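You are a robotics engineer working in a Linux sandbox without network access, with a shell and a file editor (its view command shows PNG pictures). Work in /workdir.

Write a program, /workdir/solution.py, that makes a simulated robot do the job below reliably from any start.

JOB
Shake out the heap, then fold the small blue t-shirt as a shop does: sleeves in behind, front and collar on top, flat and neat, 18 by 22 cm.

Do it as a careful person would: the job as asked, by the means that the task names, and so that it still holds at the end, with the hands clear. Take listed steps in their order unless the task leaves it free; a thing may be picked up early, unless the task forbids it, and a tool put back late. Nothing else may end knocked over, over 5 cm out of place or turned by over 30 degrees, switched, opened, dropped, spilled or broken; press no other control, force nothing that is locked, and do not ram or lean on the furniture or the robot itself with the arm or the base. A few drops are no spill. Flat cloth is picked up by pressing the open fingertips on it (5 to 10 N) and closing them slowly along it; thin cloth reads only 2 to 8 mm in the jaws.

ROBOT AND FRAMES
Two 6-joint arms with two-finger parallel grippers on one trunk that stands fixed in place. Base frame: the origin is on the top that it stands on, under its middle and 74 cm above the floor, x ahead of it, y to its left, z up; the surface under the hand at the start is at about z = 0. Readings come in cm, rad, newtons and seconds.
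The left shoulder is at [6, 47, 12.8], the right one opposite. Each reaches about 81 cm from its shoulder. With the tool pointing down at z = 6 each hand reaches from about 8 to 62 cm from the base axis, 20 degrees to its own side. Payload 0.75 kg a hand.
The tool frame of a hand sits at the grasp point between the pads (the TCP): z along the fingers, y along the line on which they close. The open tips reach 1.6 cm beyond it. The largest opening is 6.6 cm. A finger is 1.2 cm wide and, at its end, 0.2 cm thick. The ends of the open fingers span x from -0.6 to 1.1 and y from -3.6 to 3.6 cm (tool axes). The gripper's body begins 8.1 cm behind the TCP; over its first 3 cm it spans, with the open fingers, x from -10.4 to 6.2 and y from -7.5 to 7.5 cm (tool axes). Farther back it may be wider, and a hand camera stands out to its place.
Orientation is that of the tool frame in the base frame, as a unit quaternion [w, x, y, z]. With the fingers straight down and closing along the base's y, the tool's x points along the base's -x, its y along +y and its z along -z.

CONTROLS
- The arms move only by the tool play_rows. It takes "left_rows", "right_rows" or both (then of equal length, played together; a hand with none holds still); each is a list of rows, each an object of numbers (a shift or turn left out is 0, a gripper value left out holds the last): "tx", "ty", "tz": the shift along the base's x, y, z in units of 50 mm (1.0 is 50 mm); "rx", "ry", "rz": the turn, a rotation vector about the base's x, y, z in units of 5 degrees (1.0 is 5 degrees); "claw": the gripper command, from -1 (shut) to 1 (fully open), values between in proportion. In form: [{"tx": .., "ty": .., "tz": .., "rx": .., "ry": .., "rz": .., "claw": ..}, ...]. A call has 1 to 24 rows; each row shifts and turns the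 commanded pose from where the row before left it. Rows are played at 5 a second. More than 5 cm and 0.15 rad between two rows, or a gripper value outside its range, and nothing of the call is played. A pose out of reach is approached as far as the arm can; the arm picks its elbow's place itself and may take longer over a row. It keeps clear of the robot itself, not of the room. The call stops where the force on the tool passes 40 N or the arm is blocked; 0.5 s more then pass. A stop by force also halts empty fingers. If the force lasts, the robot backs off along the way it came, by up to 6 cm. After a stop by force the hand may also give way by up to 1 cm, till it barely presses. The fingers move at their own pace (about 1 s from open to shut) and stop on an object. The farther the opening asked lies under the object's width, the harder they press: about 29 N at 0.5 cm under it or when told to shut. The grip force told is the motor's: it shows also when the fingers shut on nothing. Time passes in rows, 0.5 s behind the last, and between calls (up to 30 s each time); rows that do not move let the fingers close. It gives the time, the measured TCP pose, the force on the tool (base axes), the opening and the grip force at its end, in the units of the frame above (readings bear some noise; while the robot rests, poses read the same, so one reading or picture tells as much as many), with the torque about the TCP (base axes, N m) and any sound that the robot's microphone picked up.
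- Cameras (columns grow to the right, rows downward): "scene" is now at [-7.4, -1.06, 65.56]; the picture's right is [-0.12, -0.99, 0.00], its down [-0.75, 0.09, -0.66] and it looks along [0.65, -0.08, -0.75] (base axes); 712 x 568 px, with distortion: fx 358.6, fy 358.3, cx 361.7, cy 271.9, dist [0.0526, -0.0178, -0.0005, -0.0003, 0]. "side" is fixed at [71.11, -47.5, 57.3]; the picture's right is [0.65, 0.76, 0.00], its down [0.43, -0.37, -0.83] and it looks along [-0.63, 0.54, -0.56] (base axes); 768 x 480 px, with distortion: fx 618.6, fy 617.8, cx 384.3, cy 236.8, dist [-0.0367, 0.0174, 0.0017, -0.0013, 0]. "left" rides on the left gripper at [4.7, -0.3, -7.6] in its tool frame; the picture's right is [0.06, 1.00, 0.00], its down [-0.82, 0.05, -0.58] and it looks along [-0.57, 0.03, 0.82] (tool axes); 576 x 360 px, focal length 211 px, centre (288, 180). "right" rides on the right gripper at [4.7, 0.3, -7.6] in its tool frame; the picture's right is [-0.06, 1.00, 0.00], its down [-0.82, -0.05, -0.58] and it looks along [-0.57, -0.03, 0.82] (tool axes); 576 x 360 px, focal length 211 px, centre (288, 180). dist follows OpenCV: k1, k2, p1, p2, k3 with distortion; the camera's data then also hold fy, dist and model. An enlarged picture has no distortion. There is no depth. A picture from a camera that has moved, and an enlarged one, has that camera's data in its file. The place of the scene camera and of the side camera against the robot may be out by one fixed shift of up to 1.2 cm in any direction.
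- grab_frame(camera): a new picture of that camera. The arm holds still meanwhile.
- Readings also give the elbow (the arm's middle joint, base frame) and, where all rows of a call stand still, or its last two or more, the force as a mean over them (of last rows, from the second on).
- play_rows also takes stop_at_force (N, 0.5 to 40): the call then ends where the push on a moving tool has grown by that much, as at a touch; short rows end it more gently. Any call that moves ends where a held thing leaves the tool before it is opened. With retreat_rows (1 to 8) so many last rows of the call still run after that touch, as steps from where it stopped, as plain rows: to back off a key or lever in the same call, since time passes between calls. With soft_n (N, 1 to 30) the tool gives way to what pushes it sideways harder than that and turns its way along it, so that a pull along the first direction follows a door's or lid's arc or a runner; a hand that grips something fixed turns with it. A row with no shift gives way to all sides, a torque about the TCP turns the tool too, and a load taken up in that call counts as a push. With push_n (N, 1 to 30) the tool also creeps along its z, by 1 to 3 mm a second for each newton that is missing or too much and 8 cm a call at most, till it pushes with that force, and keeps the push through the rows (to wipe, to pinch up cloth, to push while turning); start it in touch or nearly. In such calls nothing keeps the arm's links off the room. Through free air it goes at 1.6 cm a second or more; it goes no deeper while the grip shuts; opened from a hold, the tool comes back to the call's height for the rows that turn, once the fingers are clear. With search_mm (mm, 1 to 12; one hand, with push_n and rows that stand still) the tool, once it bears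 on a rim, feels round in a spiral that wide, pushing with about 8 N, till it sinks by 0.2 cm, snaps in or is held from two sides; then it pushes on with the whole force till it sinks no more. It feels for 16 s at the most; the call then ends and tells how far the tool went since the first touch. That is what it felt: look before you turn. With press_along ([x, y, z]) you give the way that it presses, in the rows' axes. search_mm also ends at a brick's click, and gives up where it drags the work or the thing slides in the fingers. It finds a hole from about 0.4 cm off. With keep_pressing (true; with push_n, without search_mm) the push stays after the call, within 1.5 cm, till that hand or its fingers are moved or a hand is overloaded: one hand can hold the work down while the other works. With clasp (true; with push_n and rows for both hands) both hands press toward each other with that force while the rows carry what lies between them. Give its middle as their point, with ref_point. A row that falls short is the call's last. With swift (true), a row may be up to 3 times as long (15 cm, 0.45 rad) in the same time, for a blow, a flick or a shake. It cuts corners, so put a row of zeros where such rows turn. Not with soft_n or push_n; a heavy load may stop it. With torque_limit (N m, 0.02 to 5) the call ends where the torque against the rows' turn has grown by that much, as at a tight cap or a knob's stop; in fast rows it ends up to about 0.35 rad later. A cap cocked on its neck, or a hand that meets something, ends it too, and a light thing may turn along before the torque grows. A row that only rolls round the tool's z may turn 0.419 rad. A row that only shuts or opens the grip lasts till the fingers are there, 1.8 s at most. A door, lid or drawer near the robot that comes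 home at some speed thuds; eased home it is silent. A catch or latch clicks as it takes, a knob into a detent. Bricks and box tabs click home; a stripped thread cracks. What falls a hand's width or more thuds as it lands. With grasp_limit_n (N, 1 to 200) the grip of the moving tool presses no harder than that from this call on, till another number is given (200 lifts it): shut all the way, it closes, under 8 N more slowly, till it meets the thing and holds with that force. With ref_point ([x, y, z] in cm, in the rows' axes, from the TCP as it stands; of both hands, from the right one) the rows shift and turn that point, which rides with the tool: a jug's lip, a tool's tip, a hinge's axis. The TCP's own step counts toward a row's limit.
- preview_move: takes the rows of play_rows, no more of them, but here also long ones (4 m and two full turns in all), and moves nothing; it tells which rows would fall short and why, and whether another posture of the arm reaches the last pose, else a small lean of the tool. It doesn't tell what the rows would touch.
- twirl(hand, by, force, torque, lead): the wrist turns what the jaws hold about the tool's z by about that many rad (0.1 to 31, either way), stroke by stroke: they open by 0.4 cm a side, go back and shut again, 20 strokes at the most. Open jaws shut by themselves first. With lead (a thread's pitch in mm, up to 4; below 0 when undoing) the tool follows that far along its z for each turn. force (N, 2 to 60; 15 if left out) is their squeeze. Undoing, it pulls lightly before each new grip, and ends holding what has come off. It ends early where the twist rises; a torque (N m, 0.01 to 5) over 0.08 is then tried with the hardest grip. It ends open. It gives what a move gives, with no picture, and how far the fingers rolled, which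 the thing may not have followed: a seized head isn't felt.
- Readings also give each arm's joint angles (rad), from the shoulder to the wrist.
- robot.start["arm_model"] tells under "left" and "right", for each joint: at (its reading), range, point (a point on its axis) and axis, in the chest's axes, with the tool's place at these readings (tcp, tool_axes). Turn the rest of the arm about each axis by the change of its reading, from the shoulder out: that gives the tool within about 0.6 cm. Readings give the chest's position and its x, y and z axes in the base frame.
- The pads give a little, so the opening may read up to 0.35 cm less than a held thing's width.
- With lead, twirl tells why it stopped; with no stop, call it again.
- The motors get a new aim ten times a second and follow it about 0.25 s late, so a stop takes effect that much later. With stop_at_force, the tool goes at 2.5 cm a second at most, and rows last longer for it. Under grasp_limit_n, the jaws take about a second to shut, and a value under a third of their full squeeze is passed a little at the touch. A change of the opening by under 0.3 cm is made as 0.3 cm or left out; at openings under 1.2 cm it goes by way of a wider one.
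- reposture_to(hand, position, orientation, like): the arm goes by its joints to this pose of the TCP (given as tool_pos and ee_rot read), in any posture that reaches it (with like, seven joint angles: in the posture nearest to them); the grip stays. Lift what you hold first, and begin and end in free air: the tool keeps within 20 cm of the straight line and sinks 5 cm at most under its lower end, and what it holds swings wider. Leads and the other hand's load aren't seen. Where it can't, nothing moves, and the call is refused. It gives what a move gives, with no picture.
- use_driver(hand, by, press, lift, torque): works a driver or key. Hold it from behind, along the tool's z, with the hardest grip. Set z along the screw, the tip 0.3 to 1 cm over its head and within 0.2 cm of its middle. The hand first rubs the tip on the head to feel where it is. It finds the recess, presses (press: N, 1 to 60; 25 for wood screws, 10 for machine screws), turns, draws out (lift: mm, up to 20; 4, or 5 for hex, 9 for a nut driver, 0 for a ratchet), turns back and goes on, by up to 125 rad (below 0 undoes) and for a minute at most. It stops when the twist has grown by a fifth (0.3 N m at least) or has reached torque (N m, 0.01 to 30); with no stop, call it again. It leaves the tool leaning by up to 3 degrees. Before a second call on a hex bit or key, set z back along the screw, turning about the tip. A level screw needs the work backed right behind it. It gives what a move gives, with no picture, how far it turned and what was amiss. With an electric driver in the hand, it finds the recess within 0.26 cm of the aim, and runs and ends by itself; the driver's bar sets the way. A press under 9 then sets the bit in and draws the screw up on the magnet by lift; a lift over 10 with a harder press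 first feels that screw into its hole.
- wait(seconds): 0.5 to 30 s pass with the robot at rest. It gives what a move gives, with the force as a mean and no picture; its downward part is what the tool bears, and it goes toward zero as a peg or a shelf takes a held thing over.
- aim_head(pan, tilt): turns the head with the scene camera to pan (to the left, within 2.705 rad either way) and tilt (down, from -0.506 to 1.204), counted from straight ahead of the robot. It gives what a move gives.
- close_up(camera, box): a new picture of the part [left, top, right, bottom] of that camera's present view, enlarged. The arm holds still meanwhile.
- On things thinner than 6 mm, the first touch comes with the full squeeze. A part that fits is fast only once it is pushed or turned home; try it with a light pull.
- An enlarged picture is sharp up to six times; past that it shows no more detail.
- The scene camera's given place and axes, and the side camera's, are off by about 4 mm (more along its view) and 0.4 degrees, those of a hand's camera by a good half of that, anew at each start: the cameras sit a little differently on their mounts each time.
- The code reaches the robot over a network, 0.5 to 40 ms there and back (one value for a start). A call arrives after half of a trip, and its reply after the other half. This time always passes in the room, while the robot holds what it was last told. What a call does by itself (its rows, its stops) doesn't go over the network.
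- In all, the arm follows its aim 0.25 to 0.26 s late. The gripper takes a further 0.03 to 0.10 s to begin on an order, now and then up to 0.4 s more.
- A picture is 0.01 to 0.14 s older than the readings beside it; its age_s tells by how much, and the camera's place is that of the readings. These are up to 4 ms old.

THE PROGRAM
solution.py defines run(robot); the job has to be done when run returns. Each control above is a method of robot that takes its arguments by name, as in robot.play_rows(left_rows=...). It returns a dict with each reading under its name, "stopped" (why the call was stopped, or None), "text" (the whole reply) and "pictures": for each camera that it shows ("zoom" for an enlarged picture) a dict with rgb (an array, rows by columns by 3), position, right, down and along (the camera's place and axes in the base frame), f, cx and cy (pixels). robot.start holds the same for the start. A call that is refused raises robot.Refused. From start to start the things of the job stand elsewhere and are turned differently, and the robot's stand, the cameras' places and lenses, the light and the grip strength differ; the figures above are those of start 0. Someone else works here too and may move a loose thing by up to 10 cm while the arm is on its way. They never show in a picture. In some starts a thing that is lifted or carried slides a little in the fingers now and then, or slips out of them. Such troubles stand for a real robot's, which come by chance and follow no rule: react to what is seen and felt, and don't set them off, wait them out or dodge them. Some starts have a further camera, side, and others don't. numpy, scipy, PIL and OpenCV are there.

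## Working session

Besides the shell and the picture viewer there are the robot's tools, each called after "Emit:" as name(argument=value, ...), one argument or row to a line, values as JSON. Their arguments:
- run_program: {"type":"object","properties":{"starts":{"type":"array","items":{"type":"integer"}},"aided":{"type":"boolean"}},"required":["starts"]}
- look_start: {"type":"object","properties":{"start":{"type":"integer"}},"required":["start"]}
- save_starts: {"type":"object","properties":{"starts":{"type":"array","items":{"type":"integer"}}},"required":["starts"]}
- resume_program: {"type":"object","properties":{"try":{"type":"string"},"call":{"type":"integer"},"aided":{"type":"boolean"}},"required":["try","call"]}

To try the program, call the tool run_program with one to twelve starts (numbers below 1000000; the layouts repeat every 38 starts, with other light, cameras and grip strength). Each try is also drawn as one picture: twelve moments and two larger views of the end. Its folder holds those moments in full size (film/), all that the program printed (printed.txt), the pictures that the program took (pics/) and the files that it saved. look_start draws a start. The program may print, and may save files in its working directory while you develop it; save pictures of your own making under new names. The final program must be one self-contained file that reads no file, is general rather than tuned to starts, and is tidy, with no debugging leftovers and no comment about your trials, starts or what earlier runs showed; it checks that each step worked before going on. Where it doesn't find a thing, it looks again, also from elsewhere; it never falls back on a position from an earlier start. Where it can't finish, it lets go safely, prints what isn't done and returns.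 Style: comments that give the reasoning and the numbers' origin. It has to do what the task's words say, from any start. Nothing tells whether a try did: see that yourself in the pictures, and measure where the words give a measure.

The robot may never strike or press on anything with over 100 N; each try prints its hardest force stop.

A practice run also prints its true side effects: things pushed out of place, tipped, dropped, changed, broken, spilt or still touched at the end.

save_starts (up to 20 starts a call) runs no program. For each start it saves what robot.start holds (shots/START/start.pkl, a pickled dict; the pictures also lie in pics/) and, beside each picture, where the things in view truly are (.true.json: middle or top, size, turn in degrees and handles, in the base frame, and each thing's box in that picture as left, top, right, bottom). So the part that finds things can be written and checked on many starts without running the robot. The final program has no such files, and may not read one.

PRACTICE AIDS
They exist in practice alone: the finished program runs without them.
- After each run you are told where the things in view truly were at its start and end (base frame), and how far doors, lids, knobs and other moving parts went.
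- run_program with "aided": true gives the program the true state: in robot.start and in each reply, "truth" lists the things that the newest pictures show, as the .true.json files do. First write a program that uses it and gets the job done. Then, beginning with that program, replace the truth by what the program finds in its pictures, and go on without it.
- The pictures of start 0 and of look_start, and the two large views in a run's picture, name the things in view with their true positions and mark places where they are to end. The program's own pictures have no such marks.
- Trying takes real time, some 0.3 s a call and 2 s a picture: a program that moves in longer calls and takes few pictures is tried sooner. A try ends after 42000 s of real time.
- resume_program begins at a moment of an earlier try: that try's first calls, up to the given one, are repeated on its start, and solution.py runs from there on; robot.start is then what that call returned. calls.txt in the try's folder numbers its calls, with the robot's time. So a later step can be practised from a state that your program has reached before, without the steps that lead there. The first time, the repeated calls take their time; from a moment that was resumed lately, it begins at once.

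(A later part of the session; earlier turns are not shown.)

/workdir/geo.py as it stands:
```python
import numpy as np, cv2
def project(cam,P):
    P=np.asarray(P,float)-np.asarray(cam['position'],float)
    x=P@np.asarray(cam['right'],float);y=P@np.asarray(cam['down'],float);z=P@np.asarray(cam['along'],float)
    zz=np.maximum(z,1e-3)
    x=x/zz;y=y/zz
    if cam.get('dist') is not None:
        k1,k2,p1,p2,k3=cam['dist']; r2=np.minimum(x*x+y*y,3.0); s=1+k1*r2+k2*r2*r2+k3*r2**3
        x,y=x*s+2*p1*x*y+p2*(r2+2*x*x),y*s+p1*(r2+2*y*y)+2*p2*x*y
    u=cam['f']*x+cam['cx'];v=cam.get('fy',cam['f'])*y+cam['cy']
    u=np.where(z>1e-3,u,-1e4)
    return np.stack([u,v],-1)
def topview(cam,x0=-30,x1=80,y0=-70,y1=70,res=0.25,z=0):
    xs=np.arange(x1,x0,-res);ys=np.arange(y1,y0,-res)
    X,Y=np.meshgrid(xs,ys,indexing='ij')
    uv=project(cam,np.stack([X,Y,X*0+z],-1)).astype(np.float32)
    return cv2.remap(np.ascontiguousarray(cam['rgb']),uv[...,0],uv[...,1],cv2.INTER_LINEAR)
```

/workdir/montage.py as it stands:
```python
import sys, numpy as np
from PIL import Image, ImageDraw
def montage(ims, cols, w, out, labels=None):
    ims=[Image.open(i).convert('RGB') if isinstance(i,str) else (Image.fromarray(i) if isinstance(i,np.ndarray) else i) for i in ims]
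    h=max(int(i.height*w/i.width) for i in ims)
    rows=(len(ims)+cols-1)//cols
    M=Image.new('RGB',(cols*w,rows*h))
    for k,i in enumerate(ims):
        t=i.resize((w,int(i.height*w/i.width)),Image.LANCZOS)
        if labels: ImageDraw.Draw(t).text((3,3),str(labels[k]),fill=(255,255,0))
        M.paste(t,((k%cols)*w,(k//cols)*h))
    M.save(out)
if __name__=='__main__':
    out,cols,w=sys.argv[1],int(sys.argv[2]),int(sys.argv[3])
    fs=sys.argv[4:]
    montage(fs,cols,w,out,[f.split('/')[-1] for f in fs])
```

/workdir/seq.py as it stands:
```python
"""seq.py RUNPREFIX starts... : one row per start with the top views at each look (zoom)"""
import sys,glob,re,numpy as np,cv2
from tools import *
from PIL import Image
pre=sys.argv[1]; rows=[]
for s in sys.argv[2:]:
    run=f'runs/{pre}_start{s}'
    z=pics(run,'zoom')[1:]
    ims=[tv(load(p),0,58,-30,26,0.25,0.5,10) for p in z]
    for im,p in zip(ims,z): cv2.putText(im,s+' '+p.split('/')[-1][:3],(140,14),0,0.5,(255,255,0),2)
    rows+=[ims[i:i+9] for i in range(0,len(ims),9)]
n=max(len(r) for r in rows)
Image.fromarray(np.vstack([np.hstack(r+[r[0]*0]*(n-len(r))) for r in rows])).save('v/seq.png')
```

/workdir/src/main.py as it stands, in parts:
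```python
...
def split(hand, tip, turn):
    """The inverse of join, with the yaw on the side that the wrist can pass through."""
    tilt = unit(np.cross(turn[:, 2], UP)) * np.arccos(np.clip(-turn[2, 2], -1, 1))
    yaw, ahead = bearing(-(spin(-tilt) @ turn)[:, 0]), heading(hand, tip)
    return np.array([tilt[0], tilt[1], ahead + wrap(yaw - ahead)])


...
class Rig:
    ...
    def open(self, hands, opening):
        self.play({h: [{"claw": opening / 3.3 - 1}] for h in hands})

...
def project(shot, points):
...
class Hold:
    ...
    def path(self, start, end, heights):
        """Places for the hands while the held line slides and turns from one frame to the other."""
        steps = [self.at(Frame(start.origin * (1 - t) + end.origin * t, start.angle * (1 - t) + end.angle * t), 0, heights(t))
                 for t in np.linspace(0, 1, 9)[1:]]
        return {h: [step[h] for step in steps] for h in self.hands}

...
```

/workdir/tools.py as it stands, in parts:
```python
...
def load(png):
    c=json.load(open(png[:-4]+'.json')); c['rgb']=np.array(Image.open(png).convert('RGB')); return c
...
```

View /workdir/v/folds.png

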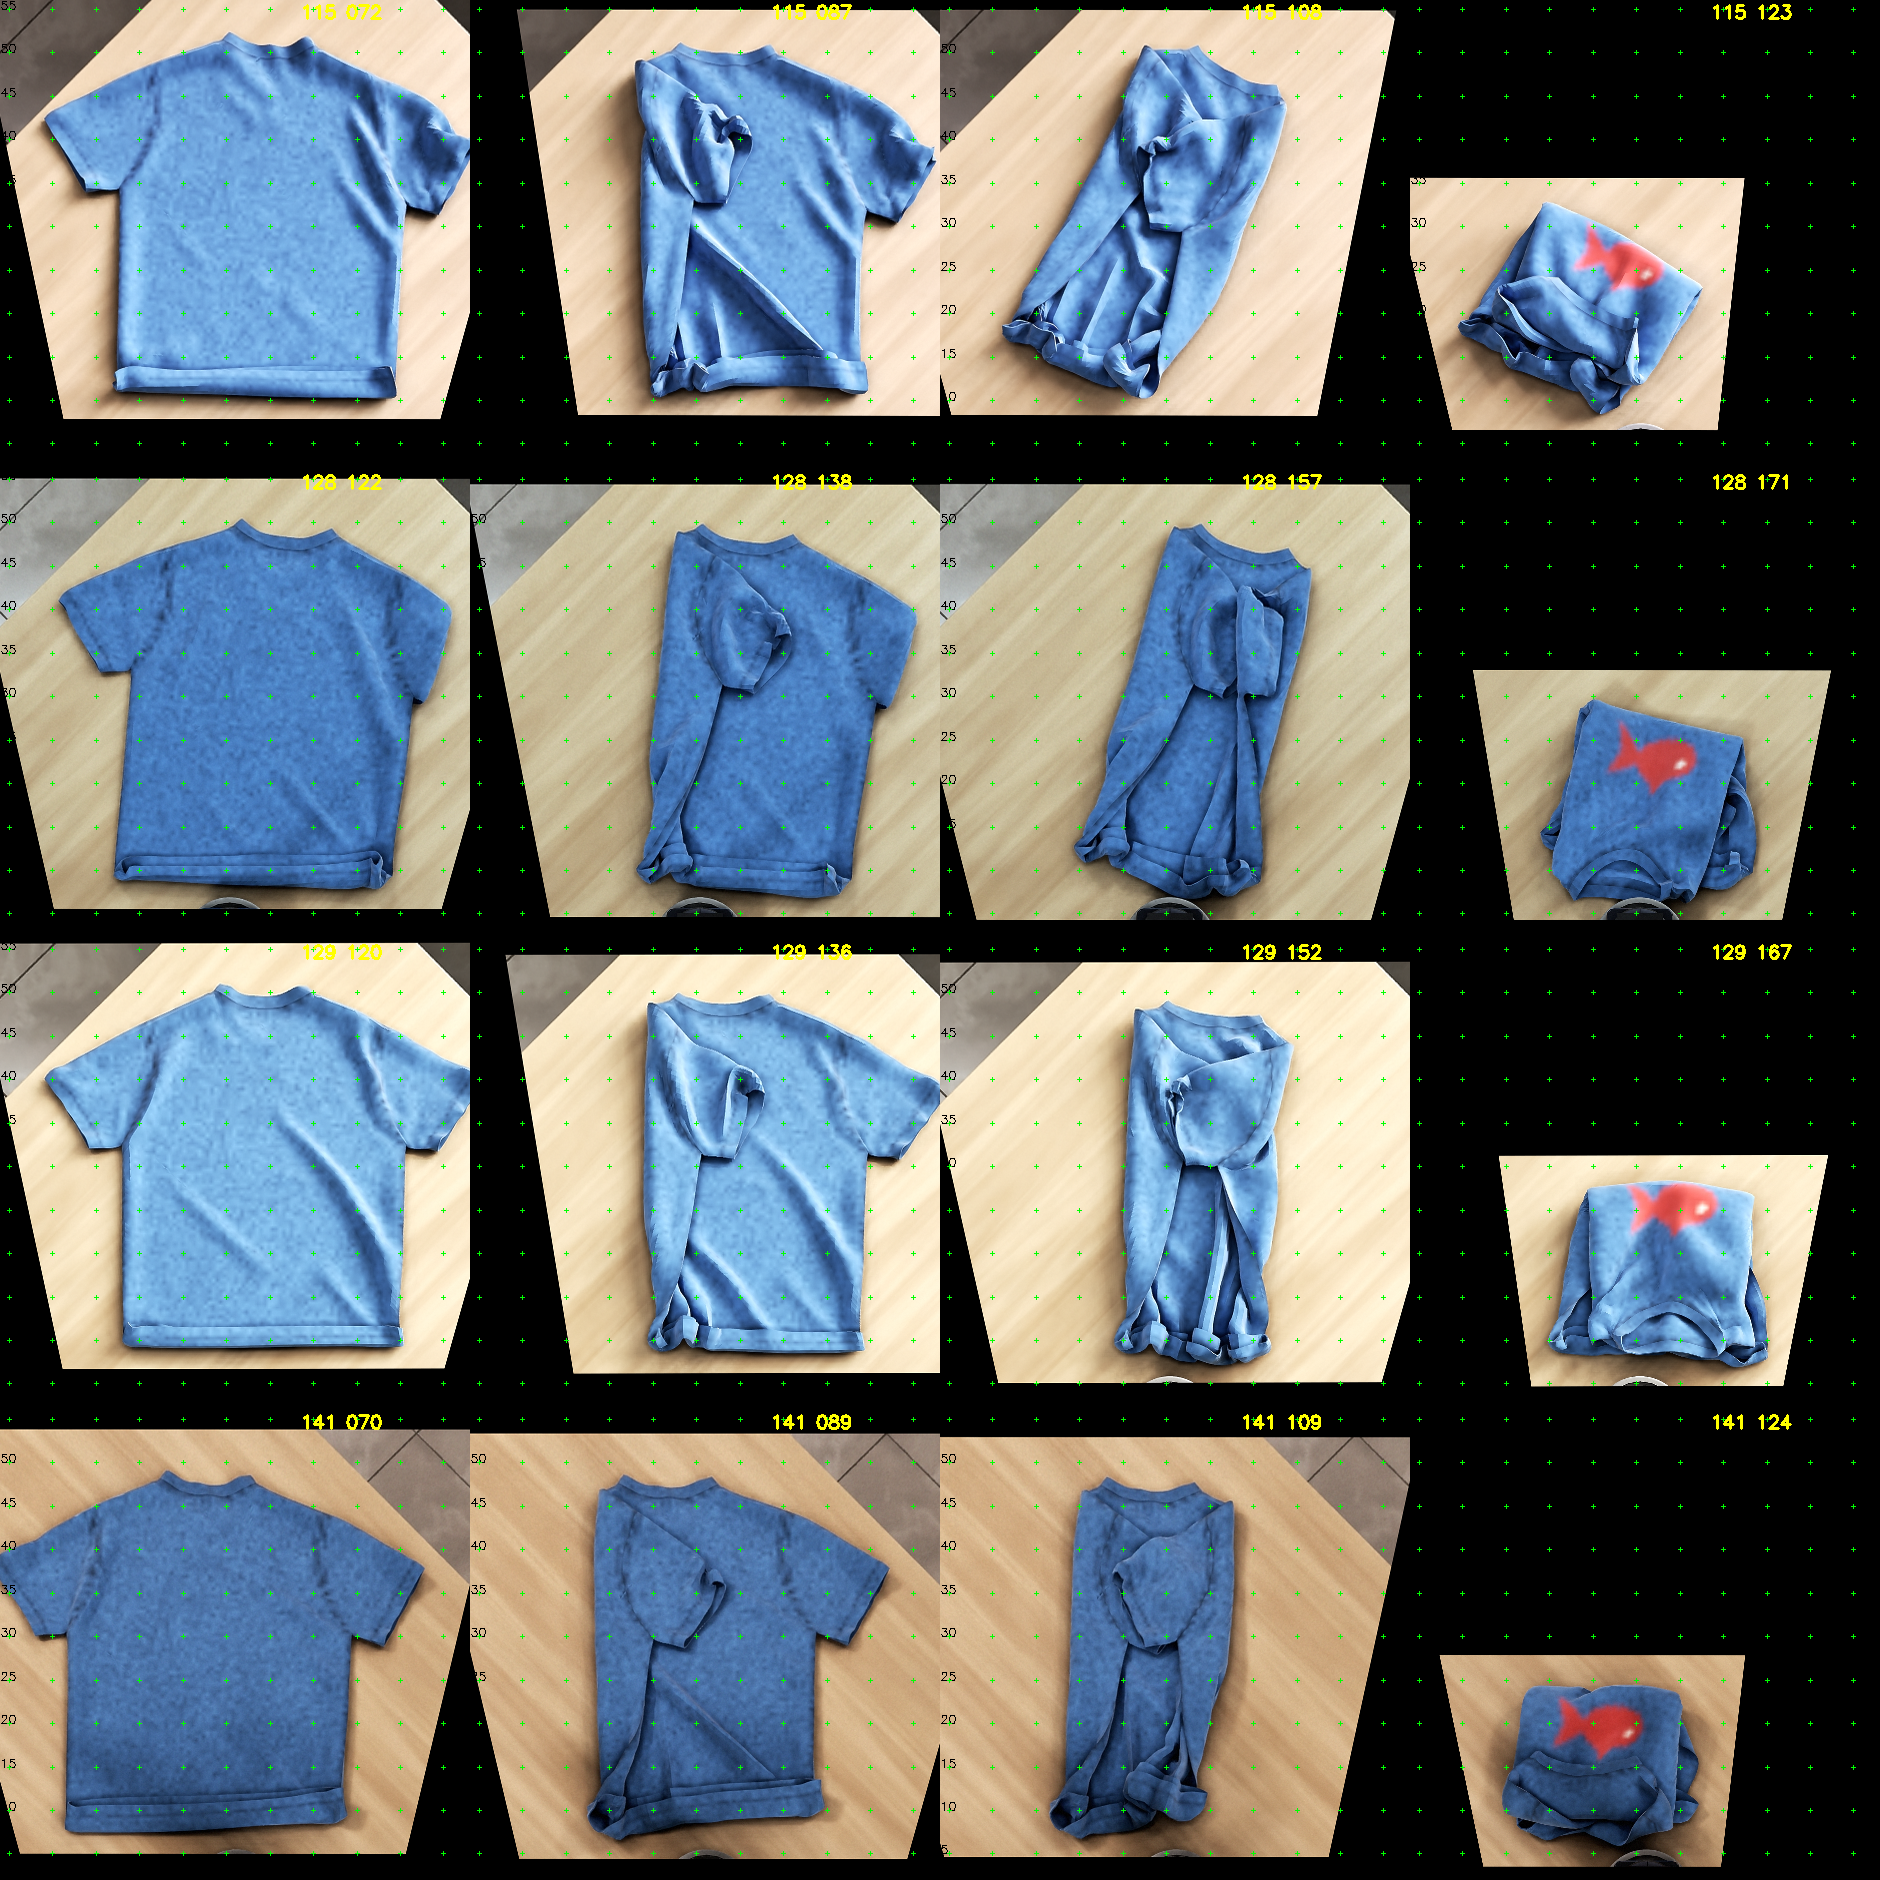

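```bash
cd /workdir && python3 seq.py 010 120 121 122 123 127; for s in 120 121 122 123 127; do echo "--- $s"; grep -v '^  \[\|^  t\|stops so far\|realign' runs/010_start$s/log.txt | cut -c1-150 | grep -v '^look\|^hang\|^pinch\|^tip'; done
```

```text
--- 120
V {'lean': 0.6, 'arc': 0.7, 'hem': (0.5, 0.5, 0.78), 'over': 0.85, 'diag': 0.0, 'endlean': 0.7, 'tmax': 115, 'rounds': 6}
table [(np.float64(0.0), 85.0), (np.float64(0.0), np.float64(49.3))] place [7.58, -3.98, 0.0] -21.0 30.16
spread? [22.6, -19.23, 0.0] -30.62 width 16.73 length 17.65 low 0.5 high 0.0 sleeves [9.7, 10.55]
== tips
regrasp [(46.7, 'right', [25.0, -19.0]), (40.8, 'left', [25.0, -19.0]), (39.0, 'left', [27.0, -2.0]), (36.6, 'right', [15.0, -24.0]), (33.8, 'right', 
regrasp [(49.2, 'right', [23.0, -22.0]), (49.0, 'left', [31.0, 5.0]), (37.7, 'left', [23.0, -22.0]), (39.6, 'left', [27.0, 2.0]), (36.9, 'right', [31.
regrasp [(73.7, 'left', [26.0, -6.0]), (66.3, 'left', [21.0, -18.0]), (45.4, 'right', [21.0, -18.0]), (39.8, 'right', [26.0, -6.0])]
regrasp [(56.3, 'left', [36.0, -10.0]), (54.6, 'right', [36.0, -10.0]), (47.2, 'right', [18.0, -24.0]), (42.2, 'left', [29.0, 9.0]), (41.2, 'right', [
regrasp [(88.8, 'right', [27.0, -24.0]), (76.1, 'right', [20.0, -22.0]), (71.9, 'right', [31.0, -4.0]), (59.5, 'right', [27.0, 6.0]), (49.9, 'left', [
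spread? [3.98, -1.19, 0.0] -17.68 width 33.38 length 29.89 low 0.99 high 0.58 sleeves [22.84, 25.41]
--- 121
V {'lean': 0.25, 'arc': 0.4, 'hem': (0.0, 1.2, 0.0), 'over': 0.55, 'diag': 0.0, 'endlean': 0.7, 'tmax': 115, 'rounds': 6}
table [(np.float64(0.0), 85.0), (np.float64(-1.0), np.float64(73.9))] place [12.5, 0.0, 0.0] 0.0 3.21
spread? [9.88, 14.81, 0.0] 12.87 width 16.12 length 19.88 low 0.53 high 0.0 sleeves [8.81, 12.65]
== tips
regrasp [(49.7, 'right', [38.0, -7.0]), (47.7, 'left', [33.0, 14.0]), (46.5, 'left', [38.0, -7.0]), (40.1, 'right', [33.0, 14.0]), (40.4, 'left', [33.
regrasp [(54.5, 'right', [38.0, -10.0]), (49.4, 'left', [35.0, 10.0]), (47.3, 'left', [38.0, -10.0]), (43.0, 'right', [31.0, -10.0]), (41.2, 'right', 
regrasp [(88.1, 'left', [42.0, -5.0]), (83.9, 'left', [38.0, 12.0]), (61.7, 'right', [42.0, -5.0]), (44.3, 'right', [38.0, 12.0])]
regrasp [(64.3, 'right', [46.0, -4.0]), (61.1, 'left', [46.0, -4.0]), (55.0, 'left', [42.0, 0.0]), (53.7, 'right', [42.0, 0.0]), (52.2, 'left', [30.0,
regrasp [(59.7, 'left', [39.0, 12.0]), (48.9, 'right', [39.0, 12.0]), (48.8, 'right', [33.0, -8.0]), (48.4, 'left', [32.0, 13.0]), (43.4, 'right', [26
spread? [9.35, 1.05, 0.0] -2.78 width 31.73 length 31.58 low 1.0 high 0.64 sleeves [24.68, 24.22]
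--- 122
V {'lean': 0.25, 'arc': 0.7, 'hem': (0.5, 0.5, 0.78), 'over': 0.55, 'diag': 0.0, 'endlean': 0.2, 'tmax': 115, 'rounds': 6}
table [(np.float64(0.0), 85.0), (np.float64(0.0), np.float64(74.0))] place [12.5, 0.0, 0.0] 0.0 3.21
spread? [12.61, 16.57, 0.0] 5.44 width 16.65 length 19.45 low 0.54 high 0.0 sleeves [8.91, 12.66]
== tips
regrasp [(56.6, 'right', [44.0, -2.0]), (55.7, 'left', [44.0, -2.0]), (50.9, 'right', [40.0, -6.0]), (48.2, 'left', [40.0, -6.0]), (44.5, 'left', [32.
regrasp [(57.9, 'right', [40.0, -9.0]), (51.0, 'left', [40.0, -9.0]), (50.5, 'left', [36.0, 9.0]), (45.9, 'right', [33.0, -10.0]), (42.6, 'right', [36
regrasp [(83.3, 'left', [40.0, -4.0]), (81.8, 'left', [33.0, 19.0]), (56.6, 'right', [40.0, -4.0]), (35.0, 'right', [33.0, 19.0])]
regrasp [(57.7, 'right', [42.0, -2.0]), (55.8, 'left', [42.0, -2.0]), (50.5, 'left', [33.0, 16.0]), (46.6, 'right', [33.0, -14.0]), (46.5, 'left', [37
regrasp [(58.3, 'left', [39.0, 9.0]), (56.4, 'right', [37.0, -10.0]), (50.6, 'right', [39.0, 9.0]), (50.1, 'right', [30.0, -17.0]), (47.0, 'left', [37
spread? [13.18, -4.51, 0.0] -4.49 width 36.54 length 27.06 low 0.99 high 0.28 sleeves [25.62, 21.92]
--- 123
V {'lean': 0.25, 'arc': 0.7, 'hem': (1.1, 0.5, 1.57), 'over': 0.85, 'diag': 0.0, 'endlean': 0.7, 'tmax': 115, 'rounds': 6}
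table [(np.float64(0.0), 85.0), (np.float64(-45.5), np.float64(46.0))] place [10.5, 3.0, 0.0] 0.0 6.42
spread? [15.74, -21.71, 0.0] 9.86 width 16.95 length 18.81 low 0.51 high 0.0 sleeves [11.72, 11.76]
== tips
regrasp [(54.3, 'right', [38.0, -4.0]), (50.8, 'left', [38.0, -4.0]), (45.9, 'right', [31.0, -10.0]), (42.5, 'left', [30.0, 14.0]), (38.3, 'left', [31
regrasp [(62.3, 'left', [37.0, 24.0]), (59.9, 'right', [40.0, -7.0]), (54.2, 'left', [35.0, 18.0]), (53.0, 'left', [40.0, -7.0]), (-inf, 'right', [37.
regrasp [(65.2, 'right', [41.0, -8.0]), (56.4, 'left', [41.0, -8.0]), (55.3, 'left', [36.0, 12.0]), (52.8, 'right', [34.0, -9.0]), (49.2, 'left', [28.
== hem
TURN
== hem
spread? [7.47, 2.45, 0.0] -2.36 width 31.56 length 42.36 low 1.0 high 1.0 sleeves [21.7, 19.6]
== fold
     | right hand out of reach, approached as far as the arm can: row 2 (row 2: the arm would meet the robot's body; short by 1.7 cm and 0.0 rad)
     | the right forearm leant on something, up to 5 N
EMPTY ['right']
     | the right forearm leant on something, up to 6 N
     | right hand out of reach, approached as far as the arm can: row 1 (row 1: the arm would meet the robot's body; short by 1.4 cm and 0.017 rad)
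     | right hand out of reach, approached as far as the arm can: row 3 (row 3: the arm would meet the robot's body; short by 0.0 cm and 0.0 rad)
EMPTY ['right']
     | right hand out of reach, approached as far as the arm can: row 1 (row 1: the arm would meet the robot's body; short by 1.2 cm and 0.017 rad)
     | the right forearm leant on something, up to 8 N
     | right hand out of reach, approached as far as the arm can: row 1 (row 1: the arm would meet the robot's body; short by 0.0 cm and 0.0 rad)
     | the right forearm leant on something, up to 7 N
EMPTY ['right']
     | the right forearm leant on something, up to 5 N
MISHAP the side was not caught
spread? [7.49, 2.39, 0.0] -0.8 width 31.8 length 42.04 low 1.0 high 1.0 sleeves [21.22, 19.84]
--- 127
V {'lean': 0.25, 'arc': 0.4, 'hem': (0.5, 0.5, 0.78), 'over': 0.55, 'diag': 0.8, 'endlean': 0.7, 'tmax': 115, 'rounds': 6}
table [(np.float64(0.0), 85.0), (np.float64(-45.0), np.float64(54.2)), (np.float64(44.5), np.float64(45.0))] place [10.5, -4.0, 0.0] 0.0 8.6
spread? [25.32, 4.44, 0.0] -2.45 width 16.03 length 20.79 low 0.51 high 0.0 sleeves [8.9, 9.39]
== tips
regrasp [(44.6, 'left', [29.0, 7.0]), (42.7, 'left', [34.0, -3.0]), (42.2, 'right', [34.0, -3.0]), (41.1, 'right', [32.0, -10.0]), (38.5, 'right', [29
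regrasp [(51.1, 'left', [33.0, 3.0]), (45.7, 'right', [25.0, -23.0]), (44.9, 'right', [33.0, 3.0]), (37.5, 'left', [29.0, -3.0]), (36.8, 'right', [29.
regrasp [(75.4, 'right', [34.0, 6.0]), (69.1, 'right', [23.0, -15.0]), (52.5, 'left', [34.0, 6.0]), (26.8, 'left', [23.0, -15.0])]
regrasp [(58.2, 'left', [42.0, -2.0]), (57.0, 'right', [42.0, -2.0]), (56.1, 'right', [40.0, -11.0]), (54.4, 'left', [38.0, 4.0]), (51.8, 'left', [40.
regrasp [(47.5, 'right', [28.0, -15.0]), (46.9, 'left', [24.0, 16.0]), (41.9, 'left', [29.0, -3.0]), (41.4, 'right', [29.0, -3.0]), (37.9, 'left', [23
regrasp [(53.3, 'right', [34.0, -15.0]), (42.3, 'left', [34.0, -15.0]), (37.8, 'left', [23.0, 5.0]), (28.6, 'right', [23.0, 5.0])]
spread? [9.14, -4.12, 0.0] -11.0 width 31.42 length 27.34 low 0.77 high 0.08 sleeves [21.12, 18.73]
```

View /workdir/v/seq.png

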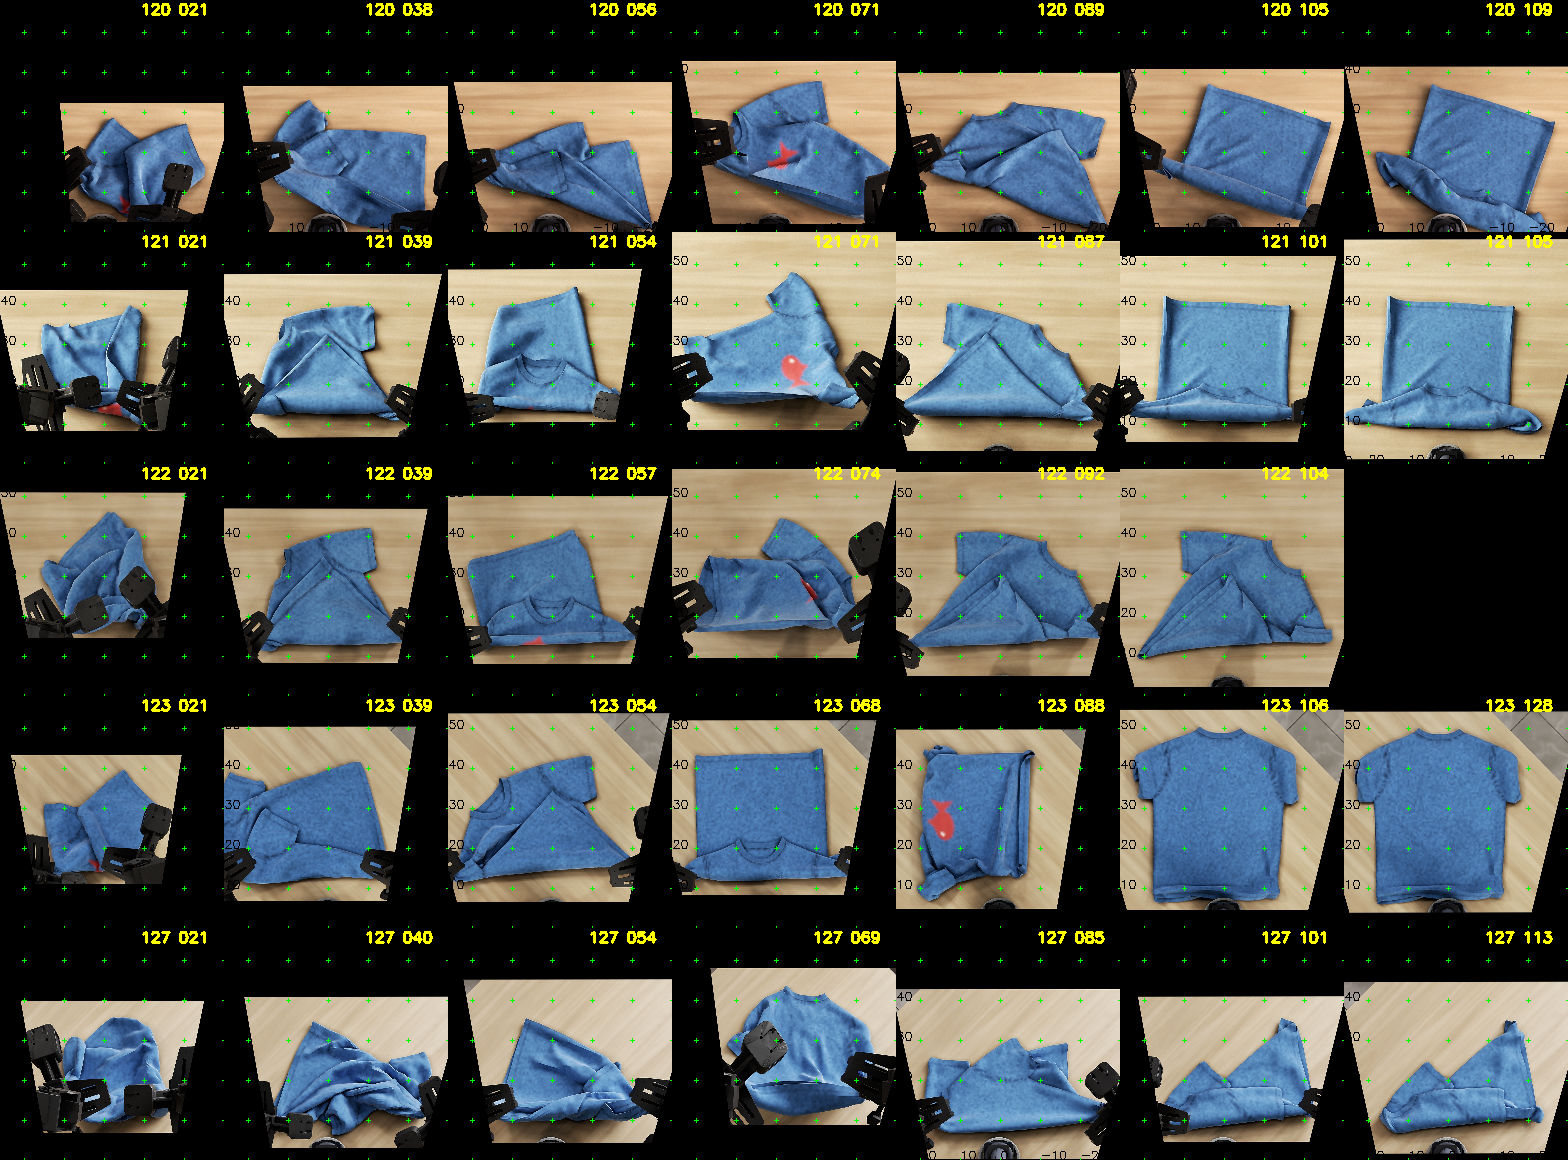

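```bash
cd /workdir && sed -n '/== fold/,/EMPTY/p' runs/010_start123/log.txt | grep -v 'pic scene' | cut -c1-220; echo; grep -v 'pic scene' runs/010_start119/log.txt | sed -n '1,22p' | cut -c1-220; echo; grep -B2 -h "leant\|robot's body" runs/010_start{114,115,125,128,129,141,120,121,122,127}/log.txt | grep -v 'pic scene' | cut -c1-200 | head -40; ls runs/010_start123/pics | grep png | tail -22 | tr '\n' ' '
```

```text
== fold
pinch {'right': [8.7, 16.4], 'left': [40.3, 21.4]} cost 0.72
  turns {'right': [16.0, -18.0, 43.0], 'left': [0.0, -0.0, -2.0]}
  to [8.66, 16.44, 4.0] [40.34, 21.42, 4.0]
  [97] t=136.4 rows=10 stop=None R [9.0, 16.1, 4.1] F[0.3, 1.5, 1.5] w4.2 g0.1 L [40.7, 21.4, 4.5] F[0.7, 0.1, 2.2] w4.23 g0.1
  [99] pic right 
realign right [8.66, 16.44, 0.0] [-2.8, 0.0, 0.0] 0.89
  [100] pic left 
realign left [40.34, 21.42, 0.0] [-2.4, 0.0, 0.0] 0.91
  to [5.86, 16.44, 0.7] [37.94, 21.42, 0.7]
  [101] t=137.4 rows=4 stop=None R [7.8, 16.0, 2.8] F[0.5, -7.7, -0.5] w4.2 g0.0 L [37.8, 21.8, 1.1] F[4.2, -2.0, -0.8] w4.23 g0.1
     | right hand out of reach, approached as far as the arm can: row 2 (row 2: the arm would meet the robot's body; short by 1.7 cm and 0.0 rad)
  [102] pic right 
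  [103] pic left 
  [104] t=140.0 rows=5 stop=None R [8.0, 16.3, 1.6] F[-0.4, 2.0, 0.9] w0.0 g19.3 L [38.0, 21.5, 0.5] F[-0.9, 0.6, 8.4] w0.35 g24.5
     | the right forearm leant on something, up to 5 N
EMPTY ['right']

V {'lean': 0.6, 'arc': 0.7, 'hem': (0.0, 1.2, 0.0), 'over': 0.55, 'diag': 0.0, 'endlean': 0.2, 'tmax': 115, 'rounds': 6}
  to [27.0, 35.0, 19.0] [27.0, -35.0, 19.0]
  [1] t=2.0 rows=7 stop=None L [27.2, 34.8, 19.1] F[1.8, -2.3, 1.3] w6.6 g0.1 R [27.3, -34.8, 19.7] F[2.8, 1.7, 1.5] w6.6 g0.0
table [(np.float64(0.0), 85.0), (np.float64(-45.5), np.float64(54.5)), (np.float64(44.0), np.float64(45.6))] place [10.75, -4.44, 0.0] 3.0 7.79
look area 296.4 fish 0.0
spread? [18.3, 3.53, 0.0] -5.26 width 15.92 length 21.19 low 0.52 high 0.01 sleeves [9.25, 9.05]
== tips
pinch {'left': [18.2, -3.1], 'right': [37.6, 2.3]} cost 0.19
  turns {'left': [0.0, -0.0, -11.0], 'right': [2.0, -4.0, 27.0]}
  to [18.2, -3.08, 8.0] [37.61, 2.3, 8.0]
  [6] t=5.5 rows=9 stop=stopped in row 7 (left hand): the force on the tool passed its limit at 52 N (the readings are from after the stop); the commanded pose is now the measured one L [19.9, 3.7, 14.3] F[1.5, -5.7, 1.4
     | stops so far: 1, the hardest at 52 N
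     | stopped in row 7 (left hand): the force on the tool passed its limit at 52 N (the readings are from after the stop); the commanded pose is now the measured one
MISHAP a hand did not get to the cloth
  [7] t=6.4 rows=1 stop=None L [19.9, 3.8, 14.3] F[0.8, -1.4, -1.2] w3.0 g0.0 R [36.0, -4.7, 13.8] F[4.2, 5.1, 0.8] w3.0 g0.1
     | stops so far: 1, the hardest at 52 N
  to [27.0, 35.0, 19.0] [27.0, -35.0, 19.0]
  [8] t=8.4 rows=7 stop=None L [26.8, 34.8, 20.6] F[2.8, -1.2, 1.9] w3.0 g0.0 R [27.4, -34.8, 20.9] F[2.8, 0.4, 0.9] w3.0 g0.0
     | stops so far: 1, the hardest at 52 N
look area 296.56 fish 0.0
spread? [18.64, 3.58, 0.0] -5.69 width 15.9 length 20.87 low 0.51 high 0.0 sleeves [9.23, 9.11]
== tips

076_left.png 081_scene.png 087_scene.png 088_zoom.png 090_scene.png 091_right.png 092_left.png 094_right.png 095_left.png 100_scene.png 102_scene.png 105_scene.png 106_zoom.png 108_scene.png 109_right.png 110_left.png 112_right.png 113_left.png 117_right.png 122_right.png 127_scene.png 128_zoom.png 
```

```bash
cd /workdir && cat > /tmp/a.py <<'E'
import sys; sys.path.insert(0,'/workdir'); sys.path.insert(0,'/workdir/src')
from tools import *
import main as m
ims=[]
for f in ('start0/pics/000_side.png','start0/pics/000_scene.png'):
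    c=load(f); im=c['rgb'].copy()
    for k in ('position','right','down','along'): c[k]=np.array(c[k])
    for z in range(0,66,5):
        for x,col in ((0,(0,255,0)),(-5,(255,255,0))):
            p=m.project(c,np.array([x,0,z],float)); cv2.circle(im,(int(p[0]),int(p[1])),2,col,-1)
    for b in m.FIXTURES:
        p=m.project(c,b[:3]); d=(b[:3]-c['position'])@c['along']; cv2.circle(im,(int(p[0]),int(p[1])),int(c['f']*b[3]/d),(255,0,0),1)
    ims.append(cv2.resize(im,(int(im.shape[1]*700/im.shape[0]),700)))
Image.fromarray(np.hstack(ims)).save('v/g.png')
E
python3 /tmp/a.py; python3 - <<'E'
import json,glob
for s in (123,119,114,128):
    print(json.load(open(f'/workdir/runs/010_start{s}/pics/'+sorted(x.split('/')[-1] for x in glob.glob(f'/workdir/runs/010_start{s}/pics/*_scene.json'))[2]))['position'])
E
```

```text
[-7.32, 0.01, 65.58]
[-7.31, 0.01, 65.59]
[-7.31, -0.01, 65.58]
[-7.31, -0.01, 65.58]
```

View /workdir/v/g.png

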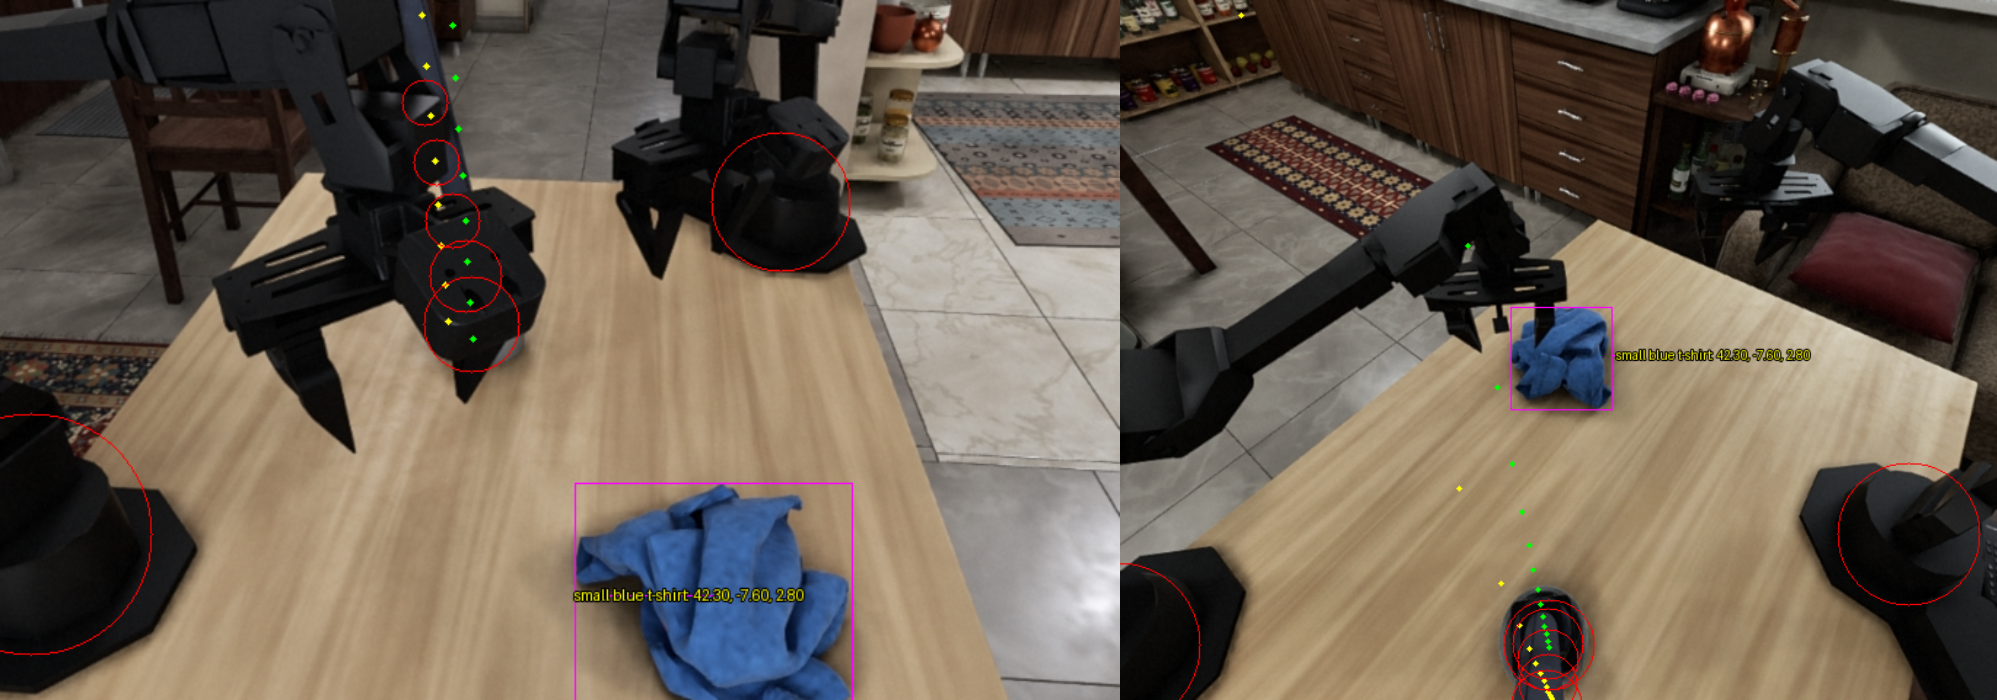

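```bash
cd /workdir && cat t_hem.py; echo ------; cat t_hem2.py; echo -----; cat fake.py
```

```text
import sys,glob,re,ast,numpy as np,importlib.util,pickle,os
from tools import *
spec=importlib.util.spec_from_file_location('m','src/main.py'); m=importlib.util.module_from_spec(spec); spec.loader.exec_module(m)
def states(pre):
    for run in sorted(glob.glob(f'runs/{pre}_start*')):
        L=open(run+'/log.txt').read().split('\n'); f=[p for p in pics(run,'scene') if not p.endswith('000_scene.png')]; n=-1
        for i,l in enumerate(L):
            if ' pic scene' in l:
                n+=1
                if '[{' in l and L[i+1].startswith('look area'): yield f[n],ast.literal_eval(l[l.index('[{'):])[0]
if __name__=='__main__':
  for p,tr in states(sys.argv[1]):
    v=m.see(load(p)); H=np.array(tr['own_corners'][:2])
    res=[]
    for fr,ends in m.hems(v.cloth):
        e=np.array(ends); d=min(np.linalg.norm((e-H)[:,:2],axis=1).max(),np.linalg.norm((e[::-1]-H)[:,:2],axis=1).max())
        res.append(('TRUE' if d<3.5 else 'false',round(d,1)))
    if res or np.linalg.norm(H[0]-H[1])>28: print(p[9:],'true span',np.linalg.norm(H[0]-H[1]).round(1),res)
------
from t_hem import *
def allstates():
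    yield from states('009')
    for run in sorted(glob.glob('runs/00[67]_start*')):
        try: T=truths(run)
        except Exception as e: continue
        f=[p for p in pics(run,'scene') if not p.endswith('000_scene.png')]
        if len(T)!=len(f): continue
        for p,t in zip(f,T):
            if t['top_z']<6 and t['lies_open']>0.3: yield p,t
if not os.path.exists('v/states.pkl'):
    S=[(p,t,np.packbits(m.see(load(p)).cloth)) for p,t in allstates()]; pickle.dump(S,open('v/states.pkl','wb'))
S=pickle.load(open('v/states.pkl','rb')); print(len(S))
rows=[]
for p,tr,bits in S:
    mask=np.unpackbits(bits)[:m.GRID[...,0].size].reshape(m.GRID.shape[:2]).astype(bool); H=np.array(tr['own_corners'][:2])
    cs=[c for c in m.corners(mask) if c.sharp>0.12]
    for a in cs:
        for b in cs:
            half=m.norm(a.point-b.point)/2
            if not 26<2*half<35: continue
            fr=m.Frame((a.point+b.point)/2,m.bearing(a.point-b.point)-np.pi/2)
            share=lambda us,ws: m.covers(mask,fr.at(*m.mesh(np.arange(*us,0.4),np.arange(*ws,0.4)))).mean()
            ins=[share((1,3),(2-half,half-2)),share((2,10),(half-3,half-1)),share((2,10),(1-half,3-half))]
            out=[share((-3,-1),(-half,half)),share((0,10),(half+1.2,half+3)),share((0,10),(-half-3,-half-1.2))]
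            e=np.array([a.point,b.point]); d=min(np.linalg.norm((e-H)[:,:2],axis=1).max(),np.linalg.norm((e[::-1]-H)[:,:2],axis=1).max())
            err=sum(out)+3-sum(ins)
            if err<0.9: rows.append((round(err,2),'TRUE ' if d<3.5 else 'false',round(2*half,1),round(a.sharp,2),round(b.sharp,2),round(tr['lies_open'],2),p[5:].replace('/pics','')))
for r in sorted(rows): print(*r)
-----
"""kinematic stand-in: replays recorded pictures; checks row limits, reach and clearances.
usage: fake.py FIRST_SCENE_PNG [later scene pngs ...]  (the world advances at each release)"""
import pickle, json, sys, os, numpy as np, cv2
from scipy.spatial.transform import Rotation as Rot
sys.path.insert(0,'/workdir')
import solution as S
from tools import load
class Fake:
    class Refused(Exception): pass
    def __init__(s,worlds,hang):
        s.start=pickle.load(open(f'/workdir/shots/0/start.pkl','rb'))
        s.r={k:v for k,v in s.start.items() if k not in('pictures','truth')}; s.r['text']='t: 0'
        s.worlds=[load(w) for w in worlds]; s.k=0; s.carried=s.high=False; s.hang=[load(h) for h in hang]; s.nh=0
    def pose(s,h):
        R=Rot.from_quat(np.roll(s.r[h+'_ee_rot'],-1)).as_matrix(); return np.array(s.r[h+'_tool_pos'])+1.6*R[:,2],R
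    def play_rows(s,left_rows=None,right_rows=None,swift=False,**k):
        rows={h:r for h,r in(('left',left_rows),('right',right_rows)) if r}; n=len(next(iter(rows.values())))
        assert all(len(r)==n<=24 for r in rows.values())
        worst=[0,99,99,99]; opened=False
        for i in range(n):
            for h in rows:
                w=rows[h][i]; p=np.array(s.r[h+'_tool_pos']);R=Rot.from_quat(np.roll(s.r[h+'_ee_rot'],-1))
                d=np.array([w.get(a,0) for a in('tx','ty','tz')])*5; v=np.radians(np.array([w.get(a,0) for a in('rx','ry','rz')])*5)
                f=3 if swift else 1
                assert np.linalg.norm(d)<=5*f and np.linalg.norm(v)<=.15*f,(d,v)
                if 'claw' in w:
                    assert -1<=w['claw']<=1
                    opened|=s.r[h+'_gripper_width']<1 and w['claw']>-.9
                    s.r[h+'_gripper_width']=max(0.4,(w['claw']+1)*3.3)
                s.r[h+'_tool_pos']=(p+d).tolist(); s.r[h+'_ee_rot']=np.roll((Rot.from_rotvec(v)*R).as_quat(),1).tolist()
            B={h:S.spheres(h,*s.pose(h)) for h in S.HANDS}
            worst=[max(worst[0],*[S.posture(h,*s.pose(h))[0] for h in B]),min(worst[1],S.gap(B['left'],B['right'])),min(worst[2],*[S.gap(b,S.FIXTURES) for b in B.values()]),min(worst[3],*[(b[2:,2]-b[2:,3]).min() for b in B.values()])]
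        if worst[0]>0.01 or min(worst[1:])<0.8: S.LOG('   !! strain %.2f arms %.1f post %.1f table %.1f'%tuple(worst))
        if any(s.r[h+'_gripper_width']<1 for h in rows) and n>6: s.carried=True
        if s.carried and (opened or s.high and s.pose('left')[0][2]<25): s.k=min(s.k+1,len(s.worlds)-1); s.carried=s.high=False
        s.high=s.pose('left')[0][2]>35
        s.r['t']=round(s.r['t']+.5+.2*n,1)
        return dict(s.r)
    def aim_head(s,**k): s.r['t']+=1; return dict(s.r)
    def wait(s,seconds): s.r['t']+=seconds; return dict(s.r)
    def grab_frame(s,camera):
        W=s.worlds[s.k]
        if camera=='scene':
            if s.pose('left')[0][2]>35: s.nh+=1; return {'pictures':{camera:s.hang[min(s.nh,len(s.hang))-1]}}
            return {'pictures':{camera:W}}
        tip,R=s.pose(camera); g=1 if camera=='left' else -1
        c=dict(position=tip+R@[4.7,-.3*g,-9.2],right=R@[.06*g,1,0],down=R@[-.82,.05*g,-.58],along=R@[-.57,.03*g,.82],f=211,cx=288,cy=180)
        u,v=np.meshgrid(np.arange(576)-288,np.arange(360)-180); d=c['along']+u[...,None]/211*c['right']+v[...,None]/211*c['down']
        P=c['position']+d*((0.5-c['position'][2])/np.minimum(d[...,2],-1e-3))[...,None]
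        c['rgb']=S.sample(W,P+[0.6,-0.4,0]); return {'pictures':{camera:c}}
    def close_up(s,camera,box): return {}
if __name__=='__main__':
    a=sys.argv[1:]; i=a.index('--') ; f=Fake(a[:i],a[i+1:]); os.chdir('/tmp')
    if os.path.exists('log.txt'): os.remove('log.txt')
    S.run(f)
```

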